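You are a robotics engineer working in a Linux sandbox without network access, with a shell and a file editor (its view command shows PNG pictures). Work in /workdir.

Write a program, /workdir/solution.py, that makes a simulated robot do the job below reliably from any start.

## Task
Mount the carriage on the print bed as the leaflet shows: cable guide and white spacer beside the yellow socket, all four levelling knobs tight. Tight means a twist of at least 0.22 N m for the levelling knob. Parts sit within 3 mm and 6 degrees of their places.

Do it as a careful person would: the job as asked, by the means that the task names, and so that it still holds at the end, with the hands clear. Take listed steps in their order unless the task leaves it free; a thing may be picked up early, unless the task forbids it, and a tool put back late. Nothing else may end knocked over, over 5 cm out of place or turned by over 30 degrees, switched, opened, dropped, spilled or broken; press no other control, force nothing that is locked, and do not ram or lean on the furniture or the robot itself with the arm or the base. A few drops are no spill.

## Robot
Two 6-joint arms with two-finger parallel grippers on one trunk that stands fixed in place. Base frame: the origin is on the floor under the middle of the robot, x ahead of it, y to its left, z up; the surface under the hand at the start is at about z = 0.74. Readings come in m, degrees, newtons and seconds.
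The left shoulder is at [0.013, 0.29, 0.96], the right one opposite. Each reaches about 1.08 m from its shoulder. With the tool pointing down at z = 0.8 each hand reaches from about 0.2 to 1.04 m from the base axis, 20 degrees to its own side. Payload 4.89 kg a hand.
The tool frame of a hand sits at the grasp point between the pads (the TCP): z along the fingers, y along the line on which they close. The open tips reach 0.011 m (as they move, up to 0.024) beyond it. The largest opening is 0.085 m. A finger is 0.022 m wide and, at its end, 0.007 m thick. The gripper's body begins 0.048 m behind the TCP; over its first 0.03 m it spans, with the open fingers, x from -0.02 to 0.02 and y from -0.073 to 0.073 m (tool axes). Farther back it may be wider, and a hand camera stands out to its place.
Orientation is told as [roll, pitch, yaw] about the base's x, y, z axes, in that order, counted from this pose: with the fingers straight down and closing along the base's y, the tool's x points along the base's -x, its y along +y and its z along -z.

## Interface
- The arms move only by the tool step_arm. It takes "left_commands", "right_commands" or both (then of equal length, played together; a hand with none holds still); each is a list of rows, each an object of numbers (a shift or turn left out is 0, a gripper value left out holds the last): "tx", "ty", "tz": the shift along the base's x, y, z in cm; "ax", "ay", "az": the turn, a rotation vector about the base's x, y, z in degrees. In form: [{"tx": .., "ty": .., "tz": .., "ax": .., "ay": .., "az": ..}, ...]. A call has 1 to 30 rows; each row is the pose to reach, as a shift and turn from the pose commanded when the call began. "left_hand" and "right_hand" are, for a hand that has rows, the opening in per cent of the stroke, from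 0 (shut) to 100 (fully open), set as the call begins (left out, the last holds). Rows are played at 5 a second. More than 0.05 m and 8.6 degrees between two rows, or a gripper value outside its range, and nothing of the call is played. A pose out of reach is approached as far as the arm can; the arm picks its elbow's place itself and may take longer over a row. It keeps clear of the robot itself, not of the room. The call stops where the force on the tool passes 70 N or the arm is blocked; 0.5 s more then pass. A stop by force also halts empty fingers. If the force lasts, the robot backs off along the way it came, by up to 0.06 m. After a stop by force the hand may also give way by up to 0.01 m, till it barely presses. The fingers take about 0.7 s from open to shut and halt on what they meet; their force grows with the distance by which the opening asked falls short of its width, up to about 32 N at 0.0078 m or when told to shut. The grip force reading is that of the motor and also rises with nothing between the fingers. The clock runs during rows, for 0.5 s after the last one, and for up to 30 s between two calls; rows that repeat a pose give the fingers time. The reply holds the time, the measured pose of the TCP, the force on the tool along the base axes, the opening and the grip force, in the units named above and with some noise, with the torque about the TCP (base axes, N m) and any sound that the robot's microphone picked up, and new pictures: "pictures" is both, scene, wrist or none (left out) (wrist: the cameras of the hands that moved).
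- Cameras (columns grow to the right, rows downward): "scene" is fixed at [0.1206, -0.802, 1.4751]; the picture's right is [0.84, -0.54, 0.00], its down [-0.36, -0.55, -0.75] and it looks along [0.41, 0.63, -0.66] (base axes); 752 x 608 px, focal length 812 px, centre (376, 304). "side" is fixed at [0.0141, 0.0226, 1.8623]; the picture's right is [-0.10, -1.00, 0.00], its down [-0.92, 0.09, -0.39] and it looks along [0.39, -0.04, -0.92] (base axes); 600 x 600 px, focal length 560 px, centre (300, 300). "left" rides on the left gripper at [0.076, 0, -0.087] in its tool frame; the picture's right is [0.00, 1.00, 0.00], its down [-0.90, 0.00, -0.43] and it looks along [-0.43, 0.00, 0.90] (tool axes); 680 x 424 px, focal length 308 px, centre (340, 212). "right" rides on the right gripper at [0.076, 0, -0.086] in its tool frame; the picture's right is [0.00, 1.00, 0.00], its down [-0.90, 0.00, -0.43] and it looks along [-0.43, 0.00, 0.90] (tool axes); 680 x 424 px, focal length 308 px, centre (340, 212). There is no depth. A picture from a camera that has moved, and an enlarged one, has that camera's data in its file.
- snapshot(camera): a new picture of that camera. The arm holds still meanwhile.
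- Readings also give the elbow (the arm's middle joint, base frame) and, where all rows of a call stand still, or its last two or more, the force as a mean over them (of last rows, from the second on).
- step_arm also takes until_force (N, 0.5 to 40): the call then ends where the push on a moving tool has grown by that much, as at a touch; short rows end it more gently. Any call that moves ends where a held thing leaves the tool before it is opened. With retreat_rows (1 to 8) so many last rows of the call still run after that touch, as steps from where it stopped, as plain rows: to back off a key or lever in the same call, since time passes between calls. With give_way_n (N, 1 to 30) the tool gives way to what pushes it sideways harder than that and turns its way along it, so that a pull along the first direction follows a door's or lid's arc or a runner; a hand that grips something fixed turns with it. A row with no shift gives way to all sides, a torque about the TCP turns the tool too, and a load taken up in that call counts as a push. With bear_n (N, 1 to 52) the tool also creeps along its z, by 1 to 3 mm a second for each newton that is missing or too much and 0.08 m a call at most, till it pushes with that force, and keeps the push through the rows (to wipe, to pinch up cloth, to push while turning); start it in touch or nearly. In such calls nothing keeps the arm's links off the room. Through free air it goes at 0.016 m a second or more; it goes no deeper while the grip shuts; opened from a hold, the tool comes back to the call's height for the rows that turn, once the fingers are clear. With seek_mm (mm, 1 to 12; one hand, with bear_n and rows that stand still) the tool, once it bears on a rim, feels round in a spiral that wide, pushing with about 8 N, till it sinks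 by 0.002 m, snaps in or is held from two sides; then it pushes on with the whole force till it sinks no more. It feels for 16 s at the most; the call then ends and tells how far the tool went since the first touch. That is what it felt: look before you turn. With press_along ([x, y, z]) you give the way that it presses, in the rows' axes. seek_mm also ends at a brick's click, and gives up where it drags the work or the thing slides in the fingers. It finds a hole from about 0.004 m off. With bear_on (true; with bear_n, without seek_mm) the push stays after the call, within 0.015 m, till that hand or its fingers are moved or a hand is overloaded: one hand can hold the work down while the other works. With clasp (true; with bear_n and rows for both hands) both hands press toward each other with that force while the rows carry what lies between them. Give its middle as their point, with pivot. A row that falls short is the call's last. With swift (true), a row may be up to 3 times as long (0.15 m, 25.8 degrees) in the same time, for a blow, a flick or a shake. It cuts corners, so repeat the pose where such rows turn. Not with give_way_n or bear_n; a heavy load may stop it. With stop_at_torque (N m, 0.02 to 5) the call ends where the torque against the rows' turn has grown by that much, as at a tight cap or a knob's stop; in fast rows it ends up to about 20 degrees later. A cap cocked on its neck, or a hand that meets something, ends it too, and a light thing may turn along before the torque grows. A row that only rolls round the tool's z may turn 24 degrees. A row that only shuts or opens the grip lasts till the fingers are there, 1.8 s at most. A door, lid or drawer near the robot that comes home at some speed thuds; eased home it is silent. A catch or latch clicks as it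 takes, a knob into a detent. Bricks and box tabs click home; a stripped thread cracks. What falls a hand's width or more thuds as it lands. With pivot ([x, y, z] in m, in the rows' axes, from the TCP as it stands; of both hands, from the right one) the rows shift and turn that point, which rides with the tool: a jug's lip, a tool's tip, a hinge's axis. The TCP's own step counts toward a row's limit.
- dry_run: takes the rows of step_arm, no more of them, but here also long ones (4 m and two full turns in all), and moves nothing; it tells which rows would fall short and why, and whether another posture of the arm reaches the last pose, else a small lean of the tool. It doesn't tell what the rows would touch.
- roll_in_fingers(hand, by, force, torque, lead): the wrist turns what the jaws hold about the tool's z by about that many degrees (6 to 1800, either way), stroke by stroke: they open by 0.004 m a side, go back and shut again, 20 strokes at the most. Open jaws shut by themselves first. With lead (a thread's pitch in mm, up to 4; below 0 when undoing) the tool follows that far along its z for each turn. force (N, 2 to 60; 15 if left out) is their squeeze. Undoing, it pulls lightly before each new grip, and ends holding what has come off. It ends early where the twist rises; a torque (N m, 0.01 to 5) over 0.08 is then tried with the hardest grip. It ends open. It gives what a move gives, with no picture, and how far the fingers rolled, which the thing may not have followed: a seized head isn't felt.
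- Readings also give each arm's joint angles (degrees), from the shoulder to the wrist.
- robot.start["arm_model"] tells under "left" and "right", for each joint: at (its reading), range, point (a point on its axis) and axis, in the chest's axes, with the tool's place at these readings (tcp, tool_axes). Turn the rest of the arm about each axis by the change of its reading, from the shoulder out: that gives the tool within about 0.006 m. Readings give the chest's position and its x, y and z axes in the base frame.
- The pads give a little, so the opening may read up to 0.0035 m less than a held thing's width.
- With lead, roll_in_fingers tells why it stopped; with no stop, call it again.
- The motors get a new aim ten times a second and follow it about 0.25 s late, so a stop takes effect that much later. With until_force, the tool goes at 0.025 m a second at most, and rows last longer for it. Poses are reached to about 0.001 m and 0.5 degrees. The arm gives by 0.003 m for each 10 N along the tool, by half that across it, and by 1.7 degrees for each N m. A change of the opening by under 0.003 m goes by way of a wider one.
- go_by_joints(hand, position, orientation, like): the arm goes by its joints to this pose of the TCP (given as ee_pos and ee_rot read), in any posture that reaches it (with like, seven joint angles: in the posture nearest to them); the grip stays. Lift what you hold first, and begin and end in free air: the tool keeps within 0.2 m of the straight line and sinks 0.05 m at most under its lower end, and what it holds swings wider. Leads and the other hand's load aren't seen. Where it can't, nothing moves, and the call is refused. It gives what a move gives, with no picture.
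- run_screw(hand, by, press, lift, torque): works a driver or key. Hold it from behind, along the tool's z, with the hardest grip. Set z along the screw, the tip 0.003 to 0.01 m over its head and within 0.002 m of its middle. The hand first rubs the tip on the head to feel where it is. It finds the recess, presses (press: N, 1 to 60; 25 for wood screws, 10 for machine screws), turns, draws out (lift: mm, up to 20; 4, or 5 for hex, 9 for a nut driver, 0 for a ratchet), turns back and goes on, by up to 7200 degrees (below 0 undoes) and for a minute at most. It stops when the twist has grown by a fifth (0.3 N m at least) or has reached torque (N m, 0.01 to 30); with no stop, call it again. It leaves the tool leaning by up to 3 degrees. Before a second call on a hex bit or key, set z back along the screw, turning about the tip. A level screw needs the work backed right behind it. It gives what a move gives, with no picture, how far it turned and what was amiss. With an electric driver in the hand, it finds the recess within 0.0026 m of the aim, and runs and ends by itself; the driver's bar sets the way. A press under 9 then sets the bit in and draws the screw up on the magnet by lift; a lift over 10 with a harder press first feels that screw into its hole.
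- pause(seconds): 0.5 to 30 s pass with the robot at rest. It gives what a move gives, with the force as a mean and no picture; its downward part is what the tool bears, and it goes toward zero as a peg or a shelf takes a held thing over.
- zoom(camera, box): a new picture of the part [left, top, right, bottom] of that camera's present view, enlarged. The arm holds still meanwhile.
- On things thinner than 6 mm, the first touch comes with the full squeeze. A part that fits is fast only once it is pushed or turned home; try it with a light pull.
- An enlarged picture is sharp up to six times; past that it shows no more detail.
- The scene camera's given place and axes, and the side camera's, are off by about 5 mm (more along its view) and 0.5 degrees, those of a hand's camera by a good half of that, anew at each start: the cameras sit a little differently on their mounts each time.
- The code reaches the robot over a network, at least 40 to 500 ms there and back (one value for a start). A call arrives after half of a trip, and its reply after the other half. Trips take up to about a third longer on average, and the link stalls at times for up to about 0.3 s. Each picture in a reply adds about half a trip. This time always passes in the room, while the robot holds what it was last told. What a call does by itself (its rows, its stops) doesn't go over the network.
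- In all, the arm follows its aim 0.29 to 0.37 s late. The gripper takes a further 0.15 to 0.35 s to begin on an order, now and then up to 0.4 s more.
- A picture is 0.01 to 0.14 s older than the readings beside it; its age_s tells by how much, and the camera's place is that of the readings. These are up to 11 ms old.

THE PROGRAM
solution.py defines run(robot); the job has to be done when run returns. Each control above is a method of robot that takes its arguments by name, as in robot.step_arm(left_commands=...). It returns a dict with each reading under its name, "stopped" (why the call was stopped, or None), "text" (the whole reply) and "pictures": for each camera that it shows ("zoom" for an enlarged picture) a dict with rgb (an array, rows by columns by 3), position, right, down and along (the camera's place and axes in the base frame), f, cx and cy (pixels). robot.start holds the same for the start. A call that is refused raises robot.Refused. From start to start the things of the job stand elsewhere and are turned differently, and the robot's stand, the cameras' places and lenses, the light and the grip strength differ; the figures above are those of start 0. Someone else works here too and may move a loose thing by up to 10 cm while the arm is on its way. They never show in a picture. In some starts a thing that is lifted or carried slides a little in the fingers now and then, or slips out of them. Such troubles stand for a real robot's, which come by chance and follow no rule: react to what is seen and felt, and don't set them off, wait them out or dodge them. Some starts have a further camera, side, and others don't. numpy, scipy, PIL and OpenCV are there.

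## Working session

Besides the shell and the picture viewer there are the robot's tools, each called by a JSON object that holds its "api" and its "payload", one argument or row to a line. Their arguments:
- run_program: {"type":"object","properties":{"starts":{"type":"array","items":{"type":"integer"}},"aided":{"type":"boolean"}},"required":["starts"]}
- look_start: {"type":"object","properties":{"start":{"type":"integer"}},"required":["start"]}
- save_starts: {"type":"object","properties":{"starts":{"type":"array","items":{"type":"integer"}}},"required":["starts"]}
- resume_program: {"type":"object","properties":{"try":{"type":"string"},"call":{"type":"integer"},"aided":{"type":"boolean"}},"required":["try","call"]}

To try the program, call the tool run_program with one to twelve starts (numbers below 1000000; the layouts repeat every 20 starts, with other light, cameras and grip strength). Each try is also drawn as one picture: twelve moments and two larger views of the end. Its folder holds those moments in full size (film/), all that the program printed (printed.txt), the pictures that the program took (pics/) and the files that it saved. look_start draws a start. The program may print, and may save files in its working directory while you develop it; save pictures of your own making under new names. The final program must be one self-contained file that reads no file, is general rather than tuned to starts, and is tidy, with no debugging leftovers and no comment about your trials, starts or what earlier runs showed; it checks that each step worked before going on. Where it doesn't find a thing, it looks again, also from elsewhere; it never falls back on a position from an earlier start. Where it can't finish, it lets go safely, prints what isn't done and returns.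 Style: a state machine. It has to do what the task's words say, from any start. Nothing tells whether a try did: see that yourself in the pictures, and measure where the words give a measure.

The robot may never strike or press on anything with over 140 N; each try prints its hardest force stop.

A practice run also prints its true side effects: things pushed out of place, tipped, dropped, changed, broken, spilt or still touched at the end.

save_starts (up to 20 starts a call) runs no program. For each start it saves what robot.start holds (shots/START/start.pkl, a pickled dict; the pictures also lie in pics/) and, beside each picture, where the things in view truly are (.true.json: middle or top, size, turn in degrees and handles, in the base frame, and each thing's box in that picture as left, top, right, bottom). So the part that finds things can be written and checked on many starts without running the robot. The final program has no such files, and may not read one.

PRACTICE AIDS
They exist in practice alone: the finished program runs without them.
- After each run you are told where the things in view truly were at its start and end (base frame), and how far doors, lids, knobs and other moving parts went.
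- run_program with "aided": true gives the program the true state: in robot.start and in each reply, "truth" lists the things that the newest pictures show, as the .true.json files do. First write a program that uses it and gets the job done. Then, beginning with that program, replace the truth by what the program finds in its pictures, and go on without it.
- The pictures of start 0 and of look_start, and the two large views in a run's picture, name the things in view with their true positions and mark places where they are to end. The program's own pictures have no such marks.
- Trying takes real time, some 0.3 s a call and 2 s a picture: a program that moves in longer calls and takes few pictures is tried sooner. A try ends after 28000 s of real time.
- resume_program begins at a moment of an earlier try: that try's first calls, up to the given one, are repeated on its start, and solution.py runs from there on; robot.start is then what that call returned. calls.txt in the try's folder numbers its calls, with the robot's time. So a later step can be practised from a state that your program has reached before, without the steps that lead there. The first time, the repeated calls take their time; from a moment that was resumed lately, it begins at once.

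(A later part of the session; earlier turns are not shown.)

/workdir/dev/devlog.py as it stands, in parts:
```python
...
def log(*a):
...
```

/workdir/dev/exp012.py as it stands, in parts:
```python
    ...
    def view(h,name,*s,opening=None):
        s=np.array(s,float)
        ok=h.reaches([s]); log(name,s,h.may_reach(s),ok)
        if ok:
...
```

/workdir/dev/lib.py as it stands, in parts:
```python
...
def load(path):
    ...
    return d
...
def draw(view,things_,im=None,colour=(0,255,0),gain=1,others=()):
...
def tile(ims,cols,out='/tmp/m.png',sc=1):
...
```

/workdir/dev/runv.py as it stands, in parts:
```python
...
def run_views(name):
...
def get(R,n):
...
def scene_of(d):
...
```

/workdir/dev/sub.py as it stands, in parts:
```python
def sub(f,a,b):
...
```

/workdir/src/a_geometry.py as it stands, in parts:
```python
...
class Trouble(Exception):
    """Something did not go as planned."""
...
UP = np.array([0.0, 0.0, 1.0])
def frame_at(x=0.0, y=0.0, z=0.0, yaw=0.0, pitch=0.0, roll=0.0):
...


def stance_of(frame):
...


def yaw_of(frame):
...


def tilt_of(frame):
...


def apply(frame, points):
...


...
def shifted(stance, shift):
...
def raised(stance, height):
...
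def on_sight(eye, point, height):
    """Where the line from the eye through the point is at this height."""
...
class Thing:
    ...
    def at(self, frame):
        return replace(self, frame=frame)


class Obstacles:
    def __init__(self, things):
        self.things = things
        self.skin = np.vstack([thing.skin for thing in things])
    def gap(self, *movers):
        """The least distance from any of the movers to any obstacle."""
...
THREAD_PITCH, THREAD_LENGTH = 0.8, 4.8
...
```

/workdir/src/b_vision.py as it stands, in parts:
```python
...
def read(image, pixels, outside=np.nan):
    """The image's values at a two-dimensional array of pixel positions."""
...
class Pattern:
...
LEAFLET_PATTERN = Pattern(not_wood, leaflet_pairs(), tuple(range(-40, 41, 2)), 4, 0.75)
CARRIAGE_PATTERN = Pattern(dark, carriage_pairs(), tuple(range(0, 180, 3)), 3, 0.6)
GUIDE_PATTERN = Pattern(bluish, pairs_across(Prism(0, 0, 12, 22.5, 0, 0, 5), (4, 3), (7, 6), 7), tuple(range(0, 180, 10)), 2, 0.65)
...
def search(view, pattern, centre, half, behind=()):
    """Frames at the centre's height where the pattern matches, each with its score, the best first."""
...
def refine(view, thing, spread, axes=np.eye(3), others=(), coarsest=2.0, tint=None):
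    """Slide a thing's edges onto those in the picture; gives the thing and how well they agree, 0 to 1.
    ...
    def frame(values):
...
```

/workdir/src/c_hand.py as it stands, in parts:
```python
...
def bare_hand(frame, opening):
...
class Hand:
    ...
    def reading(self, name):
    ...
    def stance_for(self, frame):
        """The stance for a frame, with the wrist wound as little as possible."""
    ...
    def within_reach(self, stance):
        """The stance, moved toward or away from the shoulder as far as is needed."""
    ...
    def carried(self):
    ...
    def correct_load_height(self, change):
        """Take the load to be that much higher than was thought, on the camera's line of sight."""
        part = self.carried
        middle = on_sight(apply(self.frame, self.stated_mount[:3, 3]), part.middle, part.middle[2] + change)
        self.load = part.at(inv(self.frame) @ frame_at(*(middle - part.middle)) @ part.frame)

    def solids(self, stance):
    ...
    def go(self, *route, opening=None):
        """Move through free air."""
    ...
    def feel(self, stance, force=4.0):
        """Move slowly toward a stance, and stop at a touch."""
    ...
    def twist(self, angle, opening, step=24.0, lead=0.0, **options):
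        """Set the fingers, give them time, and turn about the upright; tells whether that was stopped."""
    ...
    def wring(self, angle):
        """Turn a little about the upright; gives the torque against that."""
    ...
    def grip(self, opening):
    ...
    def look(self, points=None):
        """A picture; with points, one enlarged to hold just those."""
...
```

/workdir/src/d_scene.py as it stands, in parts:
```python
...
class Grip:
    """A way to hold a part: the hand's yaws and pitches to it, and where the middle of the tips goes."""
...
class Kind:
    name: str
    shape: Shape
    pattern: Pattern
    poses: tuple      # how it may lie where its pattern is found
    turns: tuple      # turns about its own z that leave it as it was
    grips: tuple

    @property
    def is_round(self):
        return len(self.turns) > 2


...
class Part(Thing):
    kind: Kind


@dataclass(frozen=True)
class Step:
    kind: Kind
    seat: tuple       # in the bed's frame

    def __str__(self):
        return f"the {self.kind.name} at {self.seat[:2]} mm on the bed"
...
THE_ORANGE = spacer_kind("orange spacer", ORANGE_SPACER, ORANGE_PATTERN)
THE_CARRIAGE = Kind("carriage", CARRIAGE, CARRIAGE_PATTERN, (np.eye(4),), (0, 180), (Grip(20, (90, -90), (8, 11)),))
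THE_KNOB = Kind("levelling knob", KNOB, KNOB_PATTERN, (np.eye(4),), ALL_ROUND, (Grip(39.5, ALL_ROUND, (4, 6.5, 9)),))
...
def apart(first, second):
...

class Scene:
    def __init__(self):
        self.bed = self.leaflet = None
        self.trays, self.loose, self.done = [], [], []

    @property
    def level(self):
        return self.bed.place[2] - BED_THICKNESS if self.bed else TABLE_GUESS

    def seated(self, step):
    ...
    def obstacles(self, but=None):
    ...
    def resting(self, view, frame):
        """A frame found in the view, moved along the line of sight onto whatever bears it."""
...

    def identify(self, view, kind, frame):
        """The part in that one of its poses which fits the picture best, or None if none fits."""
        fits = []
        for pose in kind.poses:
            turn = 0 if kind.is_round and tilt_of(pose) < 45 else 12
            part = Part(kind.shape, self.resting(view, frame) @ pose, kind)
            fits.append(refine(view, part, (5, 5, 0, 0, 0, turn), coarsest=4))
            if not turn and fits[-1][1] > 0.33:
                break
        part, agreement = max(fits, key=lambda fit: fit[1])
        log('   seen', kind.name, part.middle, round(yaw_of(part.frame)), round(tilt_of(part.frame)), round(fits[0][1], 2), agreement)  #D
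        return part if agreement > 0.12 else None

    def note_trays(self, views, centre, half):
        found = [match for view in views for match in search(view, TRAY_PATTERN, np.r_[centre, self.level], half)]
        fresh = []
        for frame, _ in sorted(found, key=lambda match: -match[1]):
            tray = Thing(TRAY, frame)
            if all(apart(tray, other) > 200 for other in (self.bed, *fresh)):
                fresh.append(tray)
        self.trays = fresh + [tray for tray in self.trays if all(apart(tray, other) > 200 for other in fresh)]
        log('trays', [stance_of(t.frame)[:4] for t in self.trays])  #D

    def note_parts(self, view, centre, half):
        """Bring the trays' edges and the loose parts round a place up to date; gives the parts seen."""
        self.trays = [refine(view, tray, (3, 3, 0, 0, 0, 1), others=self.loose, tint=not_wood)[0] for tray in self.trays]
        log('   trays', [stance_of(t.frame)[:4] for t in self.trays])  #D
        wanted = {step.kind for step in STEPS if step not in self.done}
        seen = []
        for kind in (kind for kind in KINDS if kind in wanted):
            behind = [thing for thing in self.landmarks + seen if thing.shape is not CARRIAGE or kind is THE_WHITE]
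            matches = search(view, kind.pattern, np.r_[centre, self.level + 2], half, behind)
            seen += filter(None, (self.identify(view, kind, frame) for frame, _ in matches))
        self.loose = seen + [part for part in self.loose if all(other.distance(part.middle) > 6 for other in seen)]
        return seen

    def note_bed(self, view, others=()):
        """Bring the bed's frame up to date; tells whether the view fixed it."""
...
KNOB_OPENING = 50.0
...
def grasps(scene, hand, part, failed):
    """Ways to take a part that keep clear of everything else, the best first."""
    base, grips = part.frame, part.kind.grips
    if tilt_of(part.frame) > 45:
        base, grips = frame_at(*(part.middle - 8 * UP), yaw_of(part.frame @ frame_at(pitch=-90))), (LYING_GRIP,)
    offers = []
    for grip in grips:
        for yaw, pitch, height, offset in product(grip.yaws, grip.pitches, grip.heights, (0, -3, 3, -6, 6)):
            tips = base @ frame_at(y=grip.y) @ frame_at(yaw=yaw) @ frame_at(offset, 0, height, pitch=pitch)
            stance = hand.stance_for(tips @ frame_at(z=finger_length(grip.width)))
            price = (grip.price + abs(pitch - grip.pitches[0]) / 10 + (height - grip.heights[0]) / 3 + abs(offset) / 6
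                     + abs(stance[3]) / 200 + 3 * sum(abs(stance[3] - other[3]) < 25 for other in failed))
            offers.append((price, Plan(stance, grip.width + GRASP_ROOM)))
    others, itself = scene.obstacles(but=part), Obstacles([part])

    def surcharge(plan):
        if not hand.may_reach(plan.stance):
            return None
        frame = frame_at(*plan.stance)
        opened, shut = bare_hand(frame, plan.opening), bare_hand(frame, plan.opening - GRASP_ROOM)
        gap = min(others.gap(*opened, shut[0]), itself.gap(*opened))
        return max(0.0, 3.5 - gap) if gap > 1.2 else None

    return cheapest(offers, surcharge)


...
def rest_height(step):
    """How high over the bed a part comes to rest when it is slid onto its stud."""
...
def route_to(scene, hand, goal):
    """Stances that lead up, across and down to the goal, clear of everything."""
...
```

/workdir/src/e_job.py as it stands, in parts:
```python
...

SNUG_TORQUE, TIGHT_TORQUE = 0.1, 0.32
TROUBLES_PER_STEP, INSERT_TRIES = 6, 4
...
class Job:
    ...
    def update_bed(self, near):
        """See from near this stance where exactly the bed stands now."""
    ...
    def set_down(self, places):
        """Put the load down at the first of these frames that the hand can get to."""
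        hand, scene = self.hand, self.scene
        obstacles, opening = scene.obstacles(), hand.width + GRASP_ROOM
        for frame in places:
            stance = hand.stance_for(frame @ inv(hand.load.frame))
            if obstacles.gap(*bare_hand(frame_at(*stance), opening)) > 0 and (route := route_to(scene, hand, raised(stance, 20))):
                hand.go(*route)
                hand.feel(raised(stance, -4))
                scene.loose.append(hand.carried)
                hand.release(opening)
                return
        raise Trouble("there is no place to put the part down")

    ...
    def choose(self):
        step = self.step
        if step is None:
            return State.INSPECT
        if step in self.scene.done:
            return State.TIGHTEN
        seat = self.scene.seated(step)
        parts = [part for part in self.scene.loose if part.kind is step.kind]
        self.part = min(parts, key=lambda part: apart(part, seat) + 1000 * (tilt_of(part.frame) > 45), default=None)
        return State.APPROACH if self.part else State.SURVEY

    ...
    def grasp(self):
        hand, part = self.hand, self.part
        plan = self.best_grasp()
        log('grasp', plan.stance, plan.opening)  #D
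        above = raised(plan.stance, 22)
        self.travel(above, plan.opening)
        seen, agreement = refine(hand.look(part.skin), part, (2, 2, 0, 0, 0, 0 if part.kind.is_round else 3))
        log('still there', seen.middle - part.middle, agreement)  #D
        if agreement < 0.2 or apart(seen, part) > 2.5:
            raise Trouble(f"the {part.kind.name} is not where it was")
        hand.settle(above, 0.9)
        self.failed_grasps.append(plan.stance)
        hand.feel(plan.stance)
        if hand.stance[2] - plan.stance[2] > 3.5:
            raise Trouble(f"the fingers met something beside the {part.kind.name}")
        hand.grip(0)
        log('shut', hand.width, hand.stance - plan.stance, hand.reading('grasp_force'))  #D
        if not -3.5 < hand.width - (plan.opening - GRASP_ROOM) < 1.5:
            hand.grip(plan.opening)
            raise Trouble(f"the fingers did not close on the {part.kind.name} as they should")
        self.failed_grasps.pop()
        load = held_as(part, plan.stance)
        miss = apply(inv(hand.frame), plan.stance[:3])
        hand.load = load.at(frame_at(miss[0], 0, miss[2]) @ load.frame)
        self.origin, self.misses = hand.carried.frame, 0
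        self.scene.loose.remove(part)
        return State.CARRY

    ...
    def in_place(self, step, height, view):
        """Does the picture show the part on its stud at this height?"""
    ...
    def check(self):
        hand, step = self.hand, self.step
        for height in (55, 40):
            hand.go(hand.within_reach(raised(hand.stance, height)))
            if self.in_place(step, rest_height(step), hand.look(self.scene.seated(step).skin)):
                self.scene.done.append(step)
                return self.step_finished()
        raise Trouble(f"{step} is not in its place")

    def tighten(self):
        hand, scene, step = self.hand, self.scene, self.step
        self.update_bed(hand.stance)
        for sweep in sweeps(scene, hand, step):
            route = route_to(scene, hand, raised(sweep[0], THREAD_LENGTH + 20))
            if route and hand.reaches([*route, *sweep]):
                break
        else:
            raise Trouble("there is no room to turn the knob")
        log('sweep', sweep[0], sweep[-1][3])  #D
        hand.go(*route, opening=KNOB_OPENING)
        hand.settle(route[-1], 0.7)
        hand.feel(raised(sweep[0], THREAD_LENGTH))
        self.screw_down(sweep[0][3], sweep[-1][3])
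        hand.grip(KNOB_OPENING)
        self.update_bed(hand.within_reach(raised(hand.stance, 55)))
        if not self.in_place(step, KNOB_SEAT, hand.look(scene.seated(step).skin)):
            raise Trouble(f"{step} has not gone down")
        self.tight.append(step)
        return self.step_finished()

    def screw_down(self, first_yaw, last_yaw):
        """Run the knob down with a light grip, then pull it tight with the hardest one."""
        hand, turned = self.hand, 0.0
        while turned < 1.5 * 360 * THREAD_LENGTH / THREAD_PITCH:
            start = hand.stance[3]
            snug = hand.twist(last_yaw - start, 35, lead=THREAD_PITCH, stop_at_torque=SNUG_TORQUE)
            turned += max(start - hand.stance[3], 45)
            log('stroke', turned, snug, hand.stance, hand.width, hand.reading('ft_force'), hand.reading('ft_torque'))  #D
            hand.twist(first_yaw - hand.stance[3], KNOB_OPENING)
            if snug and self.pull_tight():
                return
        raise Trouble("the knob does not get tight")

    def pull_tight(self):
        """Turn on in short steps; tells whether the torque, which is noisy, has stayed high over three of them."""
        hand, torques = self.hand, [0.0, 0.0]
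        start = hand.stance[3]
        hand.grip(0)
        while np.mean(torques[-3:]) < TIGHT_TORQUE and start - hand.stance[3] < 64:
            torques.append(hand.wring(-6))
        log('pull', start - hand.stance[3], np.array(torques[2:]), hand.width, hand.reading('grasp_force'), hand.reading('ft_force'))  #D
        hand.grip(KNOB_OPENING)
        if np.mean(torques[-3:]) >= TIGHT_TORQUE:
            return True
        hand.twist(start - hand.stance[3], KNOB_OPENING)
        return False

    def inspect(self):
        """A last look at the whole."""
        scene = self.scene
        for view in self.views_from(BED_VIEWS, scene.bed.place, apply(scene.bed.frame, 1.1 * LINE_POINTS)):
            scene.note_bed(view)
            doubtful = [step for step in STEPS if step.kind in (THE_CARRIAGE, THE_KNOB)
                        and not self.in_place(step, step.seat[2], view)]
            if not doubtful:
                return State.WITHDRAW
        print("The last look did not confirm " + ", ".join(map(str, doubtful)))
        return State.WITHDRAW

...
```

View /tmp/m.png

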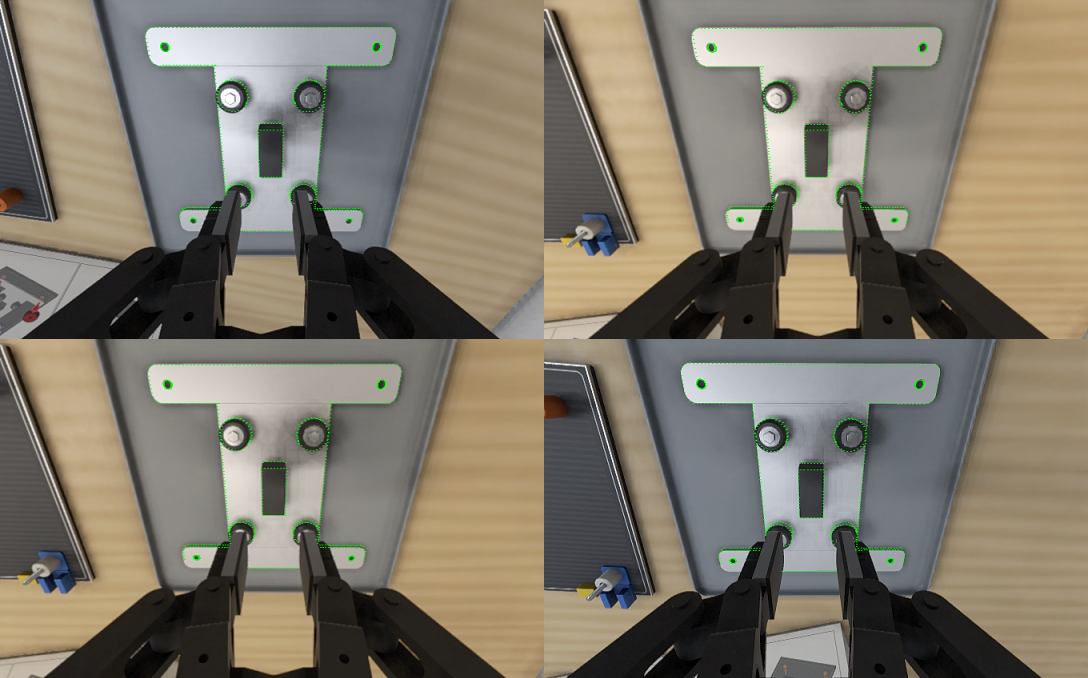

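```bash
cd /workdir; grep -H -E "slipped" runs/*/log.txt | cut -c1-150; echo; grep -B12 -A3 "Trouble in CHECK" runs/020_start15/log.txt | grep -v "   dry" | cut -c1-200; echo; grep -E "^\[[0-9]+\] (bed [0-9]|seek|push|pull|insert)|>>" runs/020_start12/log.txt | cut -c1-175 | grep -v "stopped in row .* (right hand): the torque"
```

```text
runs/015_start5/log.txt:[616] Trouble in CARRY: the part slipped out of the fingers
runs/017_start5/log.txt:[383] Trouble in CARRY: the part slipped out of the fingers

[582] load [ -1.   0. -23. -10.] steady [ 0.4 -0.1 -0.2  0.1] 0.35 slid [ 0.3 -0.1 -0.1  0.6] 0.35 TRUE-was [-0.7 -0.3  0.3] 1
[582] STATE INSERT the levelling knob at (-80, 80) mm on the bed
[590] settle 1 0.52
[592]    >> stopped in row 5 (right hand): touch
[592] insert [296.33  30.37 803.32 -23.18   9.85  -0.  ] 46.9 0 left 7.68 of 12.9 off [ 0.06  0.09 12.49] [ 0.3 -1.1 -0.5]
[598]    >> the right tool went since the first touch: [-0.0002, -0.0032, -0.0005] | stopped in row 3 (right hand): it sank and bears again, or is held from two sides
[598] seek [-0.23 -3.57 -0.92  0.48  0.15  0.6 ]
[600] STATE CHECK the levelling knob at (-80, 80) mm on the bed
[602] PIC 56 right [297.4  27.2 858.9 -22.7  10.    0.6] 47.1
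[602] in place the levelling knob at (-80, 80) mm on the bed [-3.11 -0.    0.    0.  ] 0.37
[605] PIC 57 right [296.2  29.  899.6 -22.7  10.    0.7] 47.1
[605] in place the levelling knob at (-80, 80) mm on the bed [-3.23 -0.15  0.    0.  ] 0.4
[605] Trouble in CHECK: the levelling knob at (-80, 80) mm on the bed is not in its place
[605] STATE RECOVER the levelling knob at (-80, 80) mm on the bed
[608] STATE FIND_BED the levelling knob at (-80, 80) mm on the bed
[614] PIC 58 right [ 500.4  -99.6 1127.8    0.1   20.1   -0.2] 84.9

[118] bed 98 45 [0.52 0.01 0.   0.07]
[130]    >> stopped in row 15 (right hand): touch
[130] insert [702.7  171.   781.32 186.12   7.24  -0.04] 30.7 0 left -0.02 of 39.7 off [-0.02 -0.31 -0.01] [ 1.1  0.3 -0.2]
[172] bed 90 42 [-0.51  0.07  0.   -0.11]
[184] insert [680.18 168.19 778.01   5.78   0.09  -0.04] 23.1 0 left -0.31 of 36.7 off [-0.75  0.89 -0.31] [-0.3  0.2  3.5]
[214] bed 71 34 [-0.25 -0.03  0.    0.02]
[222]    >> stopped in row 5 (right hand): touch
[222] insert [696.94   9.01 774.91   5.86  -0.06  -0.02] 22.6 0 left 35.69 of 39.7 off [-0.61 -0.58 35.69] [-0.5 -0.1  0.7]
[232]    >> the right tool went since the first touch: [0.0025, -0.0004, -0.0361] | stopped in row 3 (right hand): it sank and bears again, or is held from two sides
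[232] seek [ 1.46 -0.21 -0.41  0.04 -0.04 -0.08]
[264] bed 121 52 [0.57 0.52 0.   0.06]
[273]    >> stopped in row 5 (right hand): touch
[273] insert [520.16 152.24 775.27   5.9    0.17   0.04] 22.8 0 left 34.23 of 39.7 off [-0.52  0.22 34.23] [ 1.1 -1.  -0.5]
[285]    >> the right tool went since the first touch: [0.0003, -0.0025, -0.0001] | stopped in row 3 (right hand): it sank and bears again, or is held from two sides
[285] seek [ 0.34 -2.24 -0.47 -0.6  -0.07  0.66]
[324] bed 59 23 [ 0.06 -0.91  0.    0.28]
[338] insert [560.18 -11.6  771.36  -8.73  59.86   0.16] 21.8 2 left -0.46 of 37.7 off [-0.43  0.26  1.56] [ 0.1 -0.1  0.7]
[425] bed 88 16 [-0.2  -0.34  0.   -0.01]
[436]    >> stopped in row 9 (left hand): touch
[436] insert [610.1   79.48 796.57   6.04  -0.06  -0.  ] 27.1 0 left 0.43 of 21.7 off [-0.67  0.43  0.44] [ 0.9  0.3 -2.5]
[484] bed 49 0 [ 0.02 -0.22  0.    0.13]
[484] bed 49 0 [ 0.03 -0.22  0.    0.13]
[488] bed 67 26 [-0.05 -0.27  0.    0.12]
[498] insert [679.86 166.56 800.04  51.18  -0.11   0.05] 47.0 0 left -0.54 of 12.9 off [-0.66  0.58  4.27] [1.8 2.7 3.4]
[507] bed 95 44 [-0.29 -0.31  0.    0.02]
[618] pull 59.3 [0.06 0.01 0.16 0.17 0.15 0.22 0.2  0.28 0.31 0.4 ] 38.9 22.1 [-1.   2.6  1.6]
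[626] bed 51 22 [-0.   -0.25  0.   -0.11]
[655] bed 103 51 [-0.21  0.16  0.    0.02]
[664]    >> stopped in row 6 (right hand): touch
[664] insert [537.21  -9.26 801.29   6.    -0.04   0.06] 46.8 0 left -0.19 of 12.9 off [-0.05 -0.13  4.61] [-0.3 -0.5 -0.1]
[673] bed 134 52 [-0.62 -0.07  0.    0.  ]
[789] pull 65.3 [0.04 0.03 0.1  0.07 0.11 0.18 0.16 0.11 0.16 0.25 0.27] 38.3 22.9 [-1.3 -1.7  0.1]
[809] pull 23.3 [-0.03  0.36  0.23  0.4 ] 38.8 20.9 [ 0.3 -0.2  0.1]
[816] bed 86 3 [-0.77 -0.6   0.   -0.14]
[816] bed 86 3 [-0.78 -0.6   0.   -0.14]
[820] bed 116 47 [-0.65 -0.44  0.   -0.24]
[853] bed 48 0 [-0.01  0.06  0.    0.07]
[853] bed 48 0 [0.02 0.06 0.   0.07]
[857] bed 80 40 [0.37 0.05 0.   0.04]
[867]    >> stopped in row 6 (right hand): touch
[867] insert [694.79   7.35 800.24 -39.12  -0.4   -0.02] 46.8 0 left -0.74 of 12.9 off [0.24 0.37 4.06] [-0.1 -1.2  0.2]
[876] bed 82 36 [-0.57  0.07  0.   -0.03]
[1032] pull 65.4 [-0.01  0.1   0.12  0.22  0.27  0.27  0.23  0.17  0.05  0.31  0.33] 38.8 22.9 [4.6 0.4 0.3]
[1066] pull 65.5 [0.22 0.27 0.34 0.33 0.25 0.16 0.13 0.02 0.31 0.27 0.16] 40.0 23.0 [ 4.3 -1.3 -0.4]
[1099] pull 65.6 [0.17 0.1  0.04 0.35 0.24 0.14 0.15 0.01 0.4  0.28 0.27] 39.8 22.7 [4.  0.6 0.2]
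[1134] pull 65.7 [ 0.27  0.16  0.18  0.11  0.22  0.27  0.24  0.12 -0.02  0.33  0.16] 39.8 22.7 [5.2 0.  0.9]
[1169] pull 65.6 [0.35 0.24 0.12 0.04 0.35 0.28 0.22 0.23 0.11 0.37 0.39] 39.6 22.8 [ 2.8  0.1 -0.9]
[1203] pull 65.0 [ 0.29  0.31  0.2   0.07  0.23  0.3   0.16  0.16  0.14 -0.04  0.37] 39.0 23.0 [ 4.1 -0.3 -0.6]
[1236] pull 65.5 [ 0.38  0.22  0.16  0.15 -0.01  0.28  0.3   0.19  0.22  0.11  0.37] 38.6 22.6 [ 3.3 -1.   0.2]
[1267] pull 53.4 [ 0.21  0.39  0.22  0.23  0.16 -0.24  0.39  0.33  0.28] 39.8 22.7 [-1.6 -0.3  2. ]
[1275] bed 99 29 [-3.47 -3.05  0.   -2.82]
[1306] bed 106 52 [-0.12  0.14  0.   -0.05]
[1315]    >> stopped in row 7 (right hand): touch
[1315] insert [519.7  151.12 799.67   2.91   0.02  -0.02] 46.7 0 left -0.57 of 12.9 off [-0.14  0.3   4.23] [1.  0.8 1.1]
[1324] bed 124 52 [0.08 0.1  0.   0.15]
[1448] pull 41.2 [0.09 0.1  0.17 0.18 0.23 0.33 0.41] 38.7 22.1 [ 1.7 -3.5  0.7]
[1455] bed 76 31 [-1.07 -0.12  0.    0.03]
[1463] bed 161 73 [ 0.33  0.02  0.   -0.  ]
```

```bash
cd /workdir; for s in 2 3 6 9 10 15; do echo == $s; grep -E "\] pull" runs/020_start$s/log.txt | cut -c1-130; done; echo; for s in 1 2 3 6 9 10 12 15; do echo -n "$s: inserts "; grep -c "\] insert" runs/020_start$s/log.txt; grep -E -B2 "\] seek" runs/020_start$s/log.txt | grep -E "insert|seek" | sed -E 's/insert \[[^]]*\]//' | paste - - | cut -c1-170; done
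```

```text
== 2
[545] pull 59.1 [0.1  0.04 0.12 0.13 0.17 0.23 0.14 0.35 0.28 0.36] 38.6 25.9 [ 2.2  0.2 -2. ]
[696] pull 65.3 [0.08 0.07 0.09 0.12 0.13 0.11 0.23 0.24 0.27 0.28 0.39] 39.3 26.8 [-0.9 -0.4  2.2]
[711] pull 17.0 [0.34 0.4  0.59] 38.9 26.6 [2.5 1.6 0.4]
[889] pull 47.6 [0.09 0.17 0.15 0.17 0.2  0.28 0.39 0.32] 39.0 26.4 [-0.5 -0.2  0.5]
[1051] pull 53.2 [0.11 0.16 0.15 0.18 0.2  0.25 0.35 0.3  0.42] 38.8 26.9 [2.4 0.9 0.3]
== 3
[581] pull 65.2 [0.1  0.08 0.13 0.18 0.15 0.32 0.21 0.29 0.29 0.36 0.42] 38.4 30.9 [2.2 1.2 1.2]
[804] pull 65.5 [0.07 0.06 0.1  0.08 0.12 0.18 0.15 0.24 0.17 0.32 0.26] 38.8 28.4 [1.  1.4 0.6]
[829] pull 35.2 [0.15 0.3  0.25 0.34 0.34 0.41] 39.0 28.1 [-2.3 -1.4  0.8]
[1083] pull 65.4 [0.06 0.13 0.1  0.25 0.11 0.34 0.28 0.16 0.26 0.19 0.46] 38.8 30.6 [-3.  -1.9  0.9]
[1101] pull 17.3 [0.34 0.26 0.54] 38.7 29.3 [-2.  -1.3  0.4]
[1290] pull 58.9 [0.06 0.09 0.14 0.1  0.14 0.26 0.29 0.24 0.27 0.47] 38.7 30.3 [-2.4 -3.3  2.7]
== 6
[684] pull 53.3 [0.1  0.14 0.15 0.17 0.17 0.21 0.32 0.32 0.34] 38.6 24.6 [-2.2 -1.   0.7]
[841] pull 65.7 [0.06 0.09 0.09 0.18 0.18 0.17 0.13 0.   0.23 0.3  0.42] 38.7 22.9 [0.2 1.  1.8]
[859] pull 23.2 [0.07 0.32 0.26 0.43] 38.9 25.6 [ 2.3  0.2 -0.1]
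[1034] pull 35.1 [0.13 0.19 0.22 0.24 0.37 0.36] 39.1 25.7 [-1.8 -2.6 -0.7]
[1211] pull 59.5 [0.08 0.01 0.11 0.13 0.18 0.27 0.25 0.29 0.39 0.41] 38.5 23.3 [0.3 0.8 1. ]
== 9
[630] pull 65.7 [0.05 0.08 0.09 0.1  0.11 0.19 0.22 0.18 0.33 0.36 0.32] 38.7 29.6 [-1.1 -1.1  0.9]
[805] pull 65.4 [0.04 0.07 0.07 0.07 0.1  0.18 0.29 0.16 0.3  0.32 0.34] 38.8 29.0 [2.6 1.5 0. ]
[1023] pull 65.7 [0.05 0.03 0.15 0.16 0.2  0.15 0.08 0.2  0.21 0.21 0.43] 38.7 27.2 [-0.7  2.1  0.1]
[1039] pull 16.9 [0.4  0.44 0.53] 38.8 27.9 [-2.2 -1.2  2.4]
[1227] pull 53.4 [0.1  0.1  0.12 0.22 0.08 0.22 0.23 0.34 0.39] 38.7 27.8 [-3.8 -0.8  1.6]
== 10
[760] pull 65.4 [0.07 0.03 0.13 0.07 0.1  0.15 0.22 0.29 0.23 0.38 0.45] 38.8 27.8 [-2.4 -0.7  0. ]
[913] pull 65.8 [0.04 0.07 0.08 0.07 0.12 0.19 0.21 0.22 0.17 0.16 0.08] 39.2 26.2 [-2.  -1.6 -0.4]
[932] pull 23.2 [0.14 0.34 0.26 0.44] 38.7 27.9 [0.5 0.6 0.1]
[1098] pull 59.6 [0.06 0.08 0.11 0.14 0.17 0.22 0.18 0.27 0.39 0.36] 38.9 27.5 [-0.6  0.   1.1]
[1294] pull 65.5 [0.09 0.09 0.15 0.2  0.28 0.25 0.29 0.16 0.26 0.42 0.31] 38.9 25.4 [-3.2 -1.8  0.5]
== 15
[774] pull 65.2 [0.08 0.06 0.12 0.15 0.17 0.19 0.25 0.27 0.3  0.28 0.36] 38.9 23.5 [ 0.1 -0.9  1.3]
[794] pull 17.0 [0.22 0.4  0.43] 38.8 22.2 [ 0.3  0.  -0.2]
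[1015] pull 65.4 [0.08 0.07 0.11 0.12 0.11 0.15 0.24 0.25 0.31 0.31 0.35] 38.6 24.1 [-1.  -5.   0.8]
[1228] pull 59.3 [0.01 0.13 0.1  0.13 0.1  0.2  0.22 0.24 0.33 0.4 ] 39.1 22.0 [-0.7 -1.2  3.8]
[1414] pull 65.1 [0.06 0.05 0.13 0.15 0.12 0.05 0.22 0.25 0.25 0.32 0.46] 38.7 23.8 [-1.7 -2.7  0. ]

1: inserts 8
[106]  28.1 0 left 34.87 of 39.7 off [-0.85  0.42 34.94] [ 0.   0.4 -0.3]	[126] seek [-0.11 -3.88 -0.73  1.05  0.16  0.33]
[446]  21.6 0 left 36.18 of 39.7 off [-0.35 -0.54 36.17] [-0.1  0.1  0.8]	[463] seek [-3.07 -8.2  24.68 -0.75 -0.46 -0.13]
[476]  21.6 0 left 36.05 of 39.7 off [ 0.41 -0.19 36.05] [0.1 0.2 0. ]	[485] seek [-1.24 -3.64 30.65 -0.88 -0.06 -0.14]
[502]  21.6 0 left 40.95 of 39.7 off [ 0.33  0.31 40.95] [0.3 0.1 1.2]	[514] seek [ -1.86 -11.2   29.95   1.63   1.13  -0.15]
[540]  21.6 6 left 32.18 of 33.7 off [-1.49  0.78 38.21] [ 0.5 -0.8  3.2]	[547] seek [-4.02 -7.68 26.88  2.04  0.44  0.47]
2: inserts 10
3: inserts 11
6: inserts 11
[230]  22.6 0 left 34.32 of 39.7 off [-0.15 -0.09 34.32] [ 0.7  0.2 -0.4]	[239] seek [-0.8   1.21 -0.98 -0.39  0.1  -0.25]
[291]  22.4 0 left 31.76 of 39.7 off [ 0.14  0.19 31.74] [-0.2  0.3  1.1]	[300] seek [ 2.98 -0.59 -4.04 -0.09 -0.18  0.44]
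9: inserts 10
10: inserts 10
[238]  22.2 0 left 34.65 of 39.7 off [ 0.05 -0.47 34.7 ] [-0.1 -0.4 -0.1]	[247] seek [-0.32 -1.23 -0.35  1.05 -0.26  0.47]
[1142]  47.2 0 left 7.92 of 12.9 off [ 0.21 -0.1  12.72] [-0.2 -0.7 -0.4]	[1149] seek [-0.9  -1.37 -0.98  0.36 -0.17  0.62]
12: inserts 10
[222]  22.6 0 left 35.69 of 39.7 off [-0.61 -0.58 35.69] [-0.5 -0.1  0.7]	[232] seek [ 1.46 -0.21 -0.41  0.04 -0.04 -0.08]
[273]  22.8 0 left 34.23 of 39.7 off [-0.52  0.22 34.23] [ 1.1 -1.  -0.5]	[285] seek [ 0.34 -2.24 -0.47 -0.6  -0.07  0.66]
15: inserts 10
[116]  28.1 0 left 35.33 of 39.7 off [ 0.04  0.09 35.35] [1.  0.2 0.1]	[121] seek [ 0.14 -0.06  0.03 -0.38 -0.36 -0.09]
[220]  21.8 0 left 33.14 of 36.7 off [-0.26  0.26 33.16] [-0.2  0.6  1.1]	[229] seek [-2.26  0.78 -0.16 -0.06  0.67 -0.1 ]
[592]  46.9 0 left 7.68 of 12.9 off [ 0.06  0.09 12.49] [ 0.3 -1.1 -0.5]	[598] seek [-0.23 -3.57 -0.92  0.48  0.15  0.6 ]
[873]  45.7 0 left 8.24 of 12.9 off [ 0.12  0.51 13.05] [ 0.9  3.7 -2.5]	[876] seek [-0.11  0.62  0.14  0.43 -0.06  0.19]
```

```bash
cd /workdir; grep -B9 -A22 "slipped" runs/017_start5/log.txt | grep -v "   dry" | cut -c1-220 | head -34; grep -B6 "slipped" runs/015_start5/log.txt | cut -c1-220; grep -l "left the tool" runs/*/log.txt; for f in runs/01[6-9]*/log.txt runs/020*/log.txt; do echo -n "$f: "; grep "\] load" $f | sed -E 's/.*TRUE-was \[ *([^]]*)\] (.*)/\1 \2/' | awk '{m=sqrt($1*$1+$3*$3); if (m>2.2) printf "(%s %s %s t%s) ", $1,$2,$3,$4}'; echo; done
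```

```text
[366] STATE GRASP the carriage at (0, 0) mm on the bed
[366] grasp [630.28 313.17 775.3   -3.32   0.     0.  ] 28.0
[372] PIC 57 left [629.3 313.7 795.7  -3.2   0.1   0. ] 27.3
[372] still there [-0.24  0.5   0.  ] 0.44
[374] settle 1 0.72
[378] shut 19.7 [ 0.22 -0.27  0.6  -0.38 -0.2   0.3 ] 23.7
[378] STATE CARRY the carriage at (0, 0) mm on the bed
[378] viewpoints [0, 0, 18, 7, 14, 8]
[383]    >> stopped in row 9 (left hand): the held thing left the tool
[383] Trouble in CARRY: the part slipped out of the fingers
[383] STATE RECOVER the carriage at (0, 0) mm on the bed
[385] STATE FIND_BED the carriage at (0, 0) mm on the bed
[394] PIC 58 right [ 498.6  -99.6 1129.3   -0.1   19.8   -0.1] 85.3
[394] bed pattern [636.06  14.59 746.26   9.59   0.     0.  ] 0.77
[394] STATE FIND_LEAFLET the carriage at (0, 0) mm on the bed
[397] PIC 59 right [ 678.2  -13.5 1099.7    0.   -11.8    0.1] 85.3
[397] leaflet [795.01   3.53 739.26   0.49 -63.    -0.  ] 1.0
[397] STATE MEASURE_BED the carriage at (0, 0) mm on the bed
[400] PIC 60 right [666.1  11.5 998.3   0.1   8.2  -0.1] 85.3
[400] bed found [635.52  12.92 746.68 -80.66   0.     0.  ] 218 98
[400] STATE RECHECK the carriage at (0, 0) mm on the bed
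[400] PIC 61 right [666.1  11.5 998.3   0.1   8.2  -0.1] 85.3
[400] in place the carriage at (0, 0) mm on the bed [-0.55 -0.52  0.    2.59] 0.06
[400] STATE CHOOSE the carriage at (0, 0) mm on the bed
[400] STATE SURVEY the carriage at (0, 0) mm on the bed
[410] PIC 62 left [ 663.2  343.7 1059.4    0.2   24.9    0.5] 85.2
[413] PIC 63 left [ 666.5  343.9 1059.8    0.1    0.    -0.2] 85.2
[413] trays [array([630.3 , 313.43, 739.26,  86.48]), array([ 613.25, -311.78,  739.68,   -0.27])]
[413]    trays [array([630.17, 313.56, 739.26,  86.68]), array([ 613.25, -311.78,  739.68,   -0.27])]
[413]    seen carriage [629.96 299.19 754.26] 87 0 0.59 0.59
[413]    trays [array([631.19, 313.59, 739.26,  86.57]), array([ 613.25, -311.78,  739.68,   -0.27])]
[413]    seen carriage [629.91 299.23 754.26] 87 0 0.59 0.59
[602] STATE GRASP the carriage at (0, 0) mm on the bed
[602] grasp [635.48 307.52 775.01  -2.45   0.     0.  ] 28.0
[609] settle 2 0.42
[613] shut 20.3 [ 0.02 -0.52 -0.51 -0.35  0.    0.1 ] 23.8
[613] STATE CARRY the carriage at (0, 0) mm on the bed
[616]    >> stopped in row 11 (left hand): the held thing left the tool
[616] Trouble in CARRY: the part slipped out of the fingers
runs/015_start5/log.txt
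runs/017_start5/log.txt
runs/016_start0/log.txt: 
runs/016_start5/log.txt: (-2. 0.4 1.3 t1) (-0.3 0.4 2.2 t1) 
runs/016_start7/log.txt: 
runs/017_start0/log.txt: 
runs/017_start5/log.txt: 
runs/017_start7/log.txt: 
runs/019_start0/log.txt: 
runs/019_start5/log.txt: (-0.7 -0.3 2.4 t1) (-0.2 0.4 -5.2 t0) 
runs/020_start1/log.txt: (4.8 -0.9 -6.2 t91) (9.1 -0.3 -11. t92) 
runs/020_start10/log.txt: 
runs/020_start12/log.txt: 
runs/020_start15/log.txt: 
runs/020_start19/log.txt: 
runs/020_start2/log.txt: 
runs/020_start3/log.txt: (0. 0.2 2.4 t0) 
runs/020_start4/log.txt: 
runs/020_start6/log.txt: 
runs/020_start9/log.txt: 
```

```bash
cd /workdir; ls runs/015_start5 | head; grep -A40 "slipped" runs/015_start5/log.txt | grep -E "PIC|seen|Trouble|found" | cut -c1-150 | head -20; grep -B8 -E "load.*-5.2" runs/019_start5/log.txt | grep -E "STATE|load|shut" | cut -c1-200
```

```text
calls.txt
film
film.png
log.txt
pics
printed.txt
solution.py
views.pkl
[616] Trouble in CARRY: the part slipped out of the fingers
[627] PIC 86 right [ 500.6 -100.  1130.8    0.1   19.9   -0.3] 85.2
[630] PIC 87 right [ 499.8  -99.9 1128.     0.   -11.9    0.3] 85.2
[633] PIC 88 right [ 676.9  -14.2 1098.1   -0.   -11.9    0. ] 85.2
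[636] PIC 89 right [664.4  10.3 999.2  -0.    8.1   0. ] 85.2
[636] bed found [634.91  13.91 745.98   9.49   0.     0.  ] 52
[646] PIC 90 left [ 665.   344.4 1053.9   -0.3   24.9   -0.3] 85.0
[649] PIC 91 left [ 665.5  343.2 1062.1    0.1    0.     0.2] 85.0
[649]    seen carriage [623.54 201.12 753.98] 91 0 0.31 0.31
[649]    seen carriage [623.88 200.67 753.98] 92 0 0.31 0.31
[658] PIC 92 left [621.6 199.3 867.1   1.6   0.1   0. ] 28.2
[658] Trouble in APPROACH: the carriage is not where it was
[316] shut 19.7 [-0.72  0.58 -1.42 -0.46  0.2  -0.2 ] 23.8
[316] STATE CARRY the carriage at (0, 0) mm on the bed
[321] load [  0.8   0.  -19.6   0. ] steady [ 0.5 -0.4 -0.2 -0.7] 0.19 slid [ 0.1 -0.3 -5.9 -0. ] 0.49 TRUE-was [-0.2  0.4 -5.2] 0
```

```bash
cd /workdir/dev; cat > /tmp/e2.py <<'EOF'
from sub import sub
s=open('/workdir/src/d_scene.py').read()
a=s.index('    def identify(self'); b=s.index('    def note_trays')
sub('d_scene.py', s[a:b], '''    def identify(self, view, kind, frame):
        """The part in that one of its poses which fits the picture best, and the agreement."""
        fits = []
        for pose in kind.poses:
            fits.append(refit(view, Part(kind.shape, self.resting(view, frame) @ pose, kind)))
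            if kind.is_round and fits[0][1] > GOOD_FIT:
                break
        part, agreement = max(fits, key=fit_quality)
        if kind is THE_CARRIAGE and agreement < 0.45 or kind is THE_KNOB and agreement < 0.25:
            for height in (5, 20, 35):
                leaning, leaning_agreement = refine(view, part.along_sight(view.eye, height), (8, 8, 12, 8, 8, 0 if kind.is_round else 5), coarsest=8)
                log('   leaning', kind.name, stance_of(leaning.frame), agreement, leaning_agreement)  #D
                fits.append((leaning, leaning_agreement - 0.07))
        return max(fits, key=fit_quality)

''')
sub('d_scene.py','''            matches = search(view, kind.pattern, np.r_[centre, self.level + 2], half, behind)
            seen += filter(None, (self.identify(view, kind, frame) for frame, _ in matches))
''','''            # From some sides a spacer that lies looks like one that stands, so what is known counts for more.
            fits = [refit(view, part) for part in self.loose if part.kind is kind and norm(part.middle[:2] - centre) < half]
            fits = [(part, agreement + 0.1) for part, agreement in fits if agreement > GOOD_FIT]
            for height in kind.heights:
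                matches = search(view, kind.pattern, np.r_[centre, self.level + height], half, behind)
                fits += [self.identify(view, kind, frame) for frame, _ in matches]
                if any(agreement > GOOD_FIT for _, agreement in fits):
                    break
            for part, agreement in sorted(fits, key=fit_quality, reverse=True):
                if agreement > kind.least_fit and all(apart(part, other) > part.shape.span for other in seen if other.kind is kind):
                    seen.append(part)
                    log('   seen', kind.name, part.middle, round(yaw_of(part.frame)), round(tilt_of(part.frame)), agreement)  #D
''')
sub('d_scene.py','''class Scene:
''','''GOOD_FIT = 0.33


def fit_quality(fit):
    return fit[1]


def refit(view, part):
    """The part slid onto its edges in the view, in the ways that its pose leaves free, and the agreement."""
    turn = 0 if part.kind.is_round and not part.lies else 12
    lean = 3 if tilt_of(part.frame) > 0.1 and not part.lies else 0
    return refine(view, part, (5, 5, lean, lean, lean, turn), coarsest=4)


class Scene:
''')
sub('d_scene.py','''    grips: tuple

''','''    grips: tuple
    heights: tuple = (2,)      # over the table, where it is looked for
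    least_fit: float = 0.12

''')
sub('d_scene.py','''    kind: Kind


@dataclass(frozen=True)
class Step''','''    kind: Kind

    @property
    def lies(self):
        return tilt_of(self.frame) > 45


@dataclass(frozen=True)
class Step''')
sub('d_scene.py','(0, 180), (Grip(20, (90, -90), (8, 11)),))','(0, 180), (Grip(20, (90, -90), (8, 11)),),\n                    heights=(2, 20, 38), least_fit=0.25)')
sub('d_scene.py','''    if tilt_of(part.frame) > 45:
        base, grips''','''    if part.lies:
        base, grips''')
sub('a_geometry.py','''        return replace(self, frame=frame)
''','''        return replace(self, frame=frame)

    def along_sight(self, eye, rise):
        """The thing that much higher, on the line of sight from the eye."""
        return self.at(frame_at(*(on_sight(eye, self.middle, self.middle[2] + rise) - self.middle)) @ self.frame)
''')
sub('c_hand.py','''        part = self.carried
        middle = on_sight(apply(self.frame, self.stated_mount[:3, 3]), part.middle, part.middle[2] + change)
        self.load = part.at(inv(self.frame) @ frame_at(*(middle - part.middle)) @ part.frame)
''','''        part = self.carried.along_sight(apply(self.frame, self.stated_mount[:3, 3]), change)
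        self.load = part.at(inv(self.frame) @ part.frame)
''')
sub('b_vision.py','tuple(range(0, 180, 3)), 3, 0.6)','tuple(range(0, 180, 3)), 3, 0.48)')
sub('e_job.py','1000 * (tilt_of(part.frame) > 45)','1000 * part.lies')
sub('e_job.py','''        above = raised(plan.stance, 22)
''','''        above = shifted(plan.stance, 22 * (UP if part.lies else part.frame[:3, 2]))
''')
sub('e_job.py','if agreement < 0.2 or apart(seen, part) > 2.5:','if agreement < 0.24 or apart(seen, part) > 2.5:')
sub('e_job.py','''        for frame in places:
            stance = hand.stance_for(frame @ inv(hand.load.frame))
            if obstacles.gap(*bare_hand(frame_at(*stance), opening)) > 0 and (route := route_to(scene, hand, raised(stance, 20))):
                hand.go(*route)
                hand.feel(raised(stance, -4))
''','''        for rise, frame in product((0, 6, 15, 45), places):
            stance = raised(hand.stance_for(frame @ inv(hand.load.frame)), rise)
            if obstacles.gap(*bare_hand(frame_at(*stance), opening)) > 0 and (route := route_to(scene, hand, raised(stance, 20))):
                hand.go(*route)
                hand.feel(raised(stance, -4 - rise))
''')
sub('e_job.py','''            hand.go(hand.within_reach(raised(hand.stance, height)))
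            if self.in_place(step, rest_height(step), hand.look(self.scene.seated(step).skin)):
''','''            hand.go(hand.within_reach(raised(hand.stance, height)))
            self.scene.note_bed(hand.look(), [self.scene.seated(step)])
            if self.in_place(step, rest_height(step), hand.look(self.scene.seated(step).skin)):
''')
s=open('/workdir/src/e_job.py').read()
a=s.index('    def screw_down(self'); b=s.index('    def inspect(self):')
sub('e_job.py', s[a:b], '''    def screw_down(self, first_yaw, last_yaw):
        """Run the knob down with a light grip, then pull it tight with the hardest one.

        A single reading of the torque is noisy, so the knob has to stand the full torque several times.
        """
        hand, turned, proofs = self.hand, 0.0, 0
        while turned < 1.5 * 360 * THREAD_LENGTH / THREAD_PITCH:
            start = hand.stance[3]
            snug = hand.twist(last_yaw - start, 35, lead=THREAD_PITCH, stop_at_torque=SNUG_TORQUE)
            turned += max(start - hand.stance[3], 120)
            log('stroke', turned, snug, hand.stance, hand.width, hand.reading('ft_force'), hand.reading('ft_torque'))  #D
            hand.twist(first_yaw - hand.stance[3], KNOB_OPENING)
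            if snug:
                hand.grip(0)
                torques = []  #D
                while proofs < TIGHT_PROOFS and first_yaw - hand.stance[3] < 68:
                    proofs += hand.wring(-6) >= TIGHT_TORQUE
                    torques.append(hand.reading('ft_torque')[2])  #D
                log('pull', proofs, np.array(torques), hand.width, hand.reading('grasp_force'), hand.reading('ft_force'))  #D
                hand.grip(KNOB_OPENING)
                if proofs == TIGHT_PROOFS:
                    return
                hand.twist(first_yaw - hand.stance[3], KNOB_OPENING)
        raise Trouble("the knob does not get tight")

''')
sub('e_job.py','''        hand.grip(KNOB_OPENING)
        self.update_bed(hand.within''','''        self.update_bed(hand.within''')
sub('e_job.py','SNUG_TORQUE, TIGHT_TORQUE = 0.1, 0.32','SNUG_TORQUE, TIGHT_TORQUE, TIGHT_PROOFS = 0.1, 0.29, 3')
EOF
./py /tmp/e2.py; cat > /tmp/m5.py <<'EOF'
from runv import *
R=run_views('015_start5'); print(R[91].keys())
ims=[]; sc=scene_of(R[91]); sc.loose=[]
for n in (90,91,92):
    v=get(R,n); t=time.time()
    seen=sc.note_parts(v,R[91]['stance'][:2] if n<92 else np.array([623,200.]),330 if n<92 else 130); print(time.time()-t)
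    ims.append(draw(v,seen))
tile(ims,2,sc=0.9)
EOF
./py /tmp/m5.py
```

```text
dict_keys(['n', 'side', 'mount', 'error', 'width', 'load', 'file'])Traceback (most recent call last):
  File "/tmp/m5.py", line 3, in <module>
    ims=[]; sc=scene_of(R[91]); sc.loose=[]
               ~~~~~~~~^^^^^^^
  File "/workdir/dev/runv.py", line 19, in scene_of
    sc=Scene(); sc.bed=Thing(BED,d['bed']) if d['bed'] is not None else None
                                              ~^^^^^^^
KeyError: 'bed'
```

```bash
cd /workdir/dev; sed -i "s/sc=scene_of(R\[91\])/sc=scene_of(run_views('017_start5')[63])/" /tmp/m5.py; sed -i "s/R\[91\]\['stance'\]\[:2\]/np.array([665,343.])/" /tmp/m5.py; ./py /tmp/m5.py
```

```text
dict_keys(['n', 'side', 'mount', 'error', 'width', 'load', 'file'])
   trays [array([629.94, 314.32, 739.26,  86.71]), array([ 613.25, -311.78,  739.68,   -0.27])]
   leaning carriage [624.72 202.63 753.68  92.07   4.41  -0.89] 0.3199888975364139 0.5661078697659889
   leaning carriage [624.7  202.67 754.17  92.13   4.49  -1.15] 0.3199888975364139 0.5658451309320978
   leaning carriage [624.67 202.74 754.04  92.13   4.42  -0.93] 0.3199888975364139 0.5657254514008992
   seen carriage [624.52 203.47 764.64] 92 5 0.4961078697659889
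6.087287664413452
   trays [array([631.03, 313.93, 739.26,  86.72]), array([ 613.25, -311.78,  739.68,   -0.27])]
   leaning carriage [624.62 202.11 753.56  92.19   4.61  -1.14] 0.3108078879670371 0.5694594372866258
   leaning carriage [624.65 202.23 753.91  92.17   4.6   -0.92] 0.3108078879670371 0.5698662641411989
   leaning carriage [624.63 202.27 754.19  92.2    4.35  -1.04] 0.3108078879670371 0.5683233968379013
   seen carriage [624.53 203.02 764.78] 92 5 0.6692079362858685
5.250459432601929
   trays [array([630.01, 313.18, 739.26,  87.3 ]), array([ 613.25, -311.78,  739.68,   -0.27])]
   leaning carriage [624.79 202.2  752.75  92.16   4.73  -0.7 ] 0.22302383209604676 0.5264214290405451
   leaning carriage [624.69 202.19 752.69  92.16   4.6   -0.68] 0.22302383209604676 0.5253403619733406
   leaning carriage [624.65 202.24 752.86  92.16   4.76  -0.69] 0.22302383209604676 0.5245871706025912
   seen carriage [624.6  203.15 763.61] 92 5 0.6250513339643585
5.734997510910034
```

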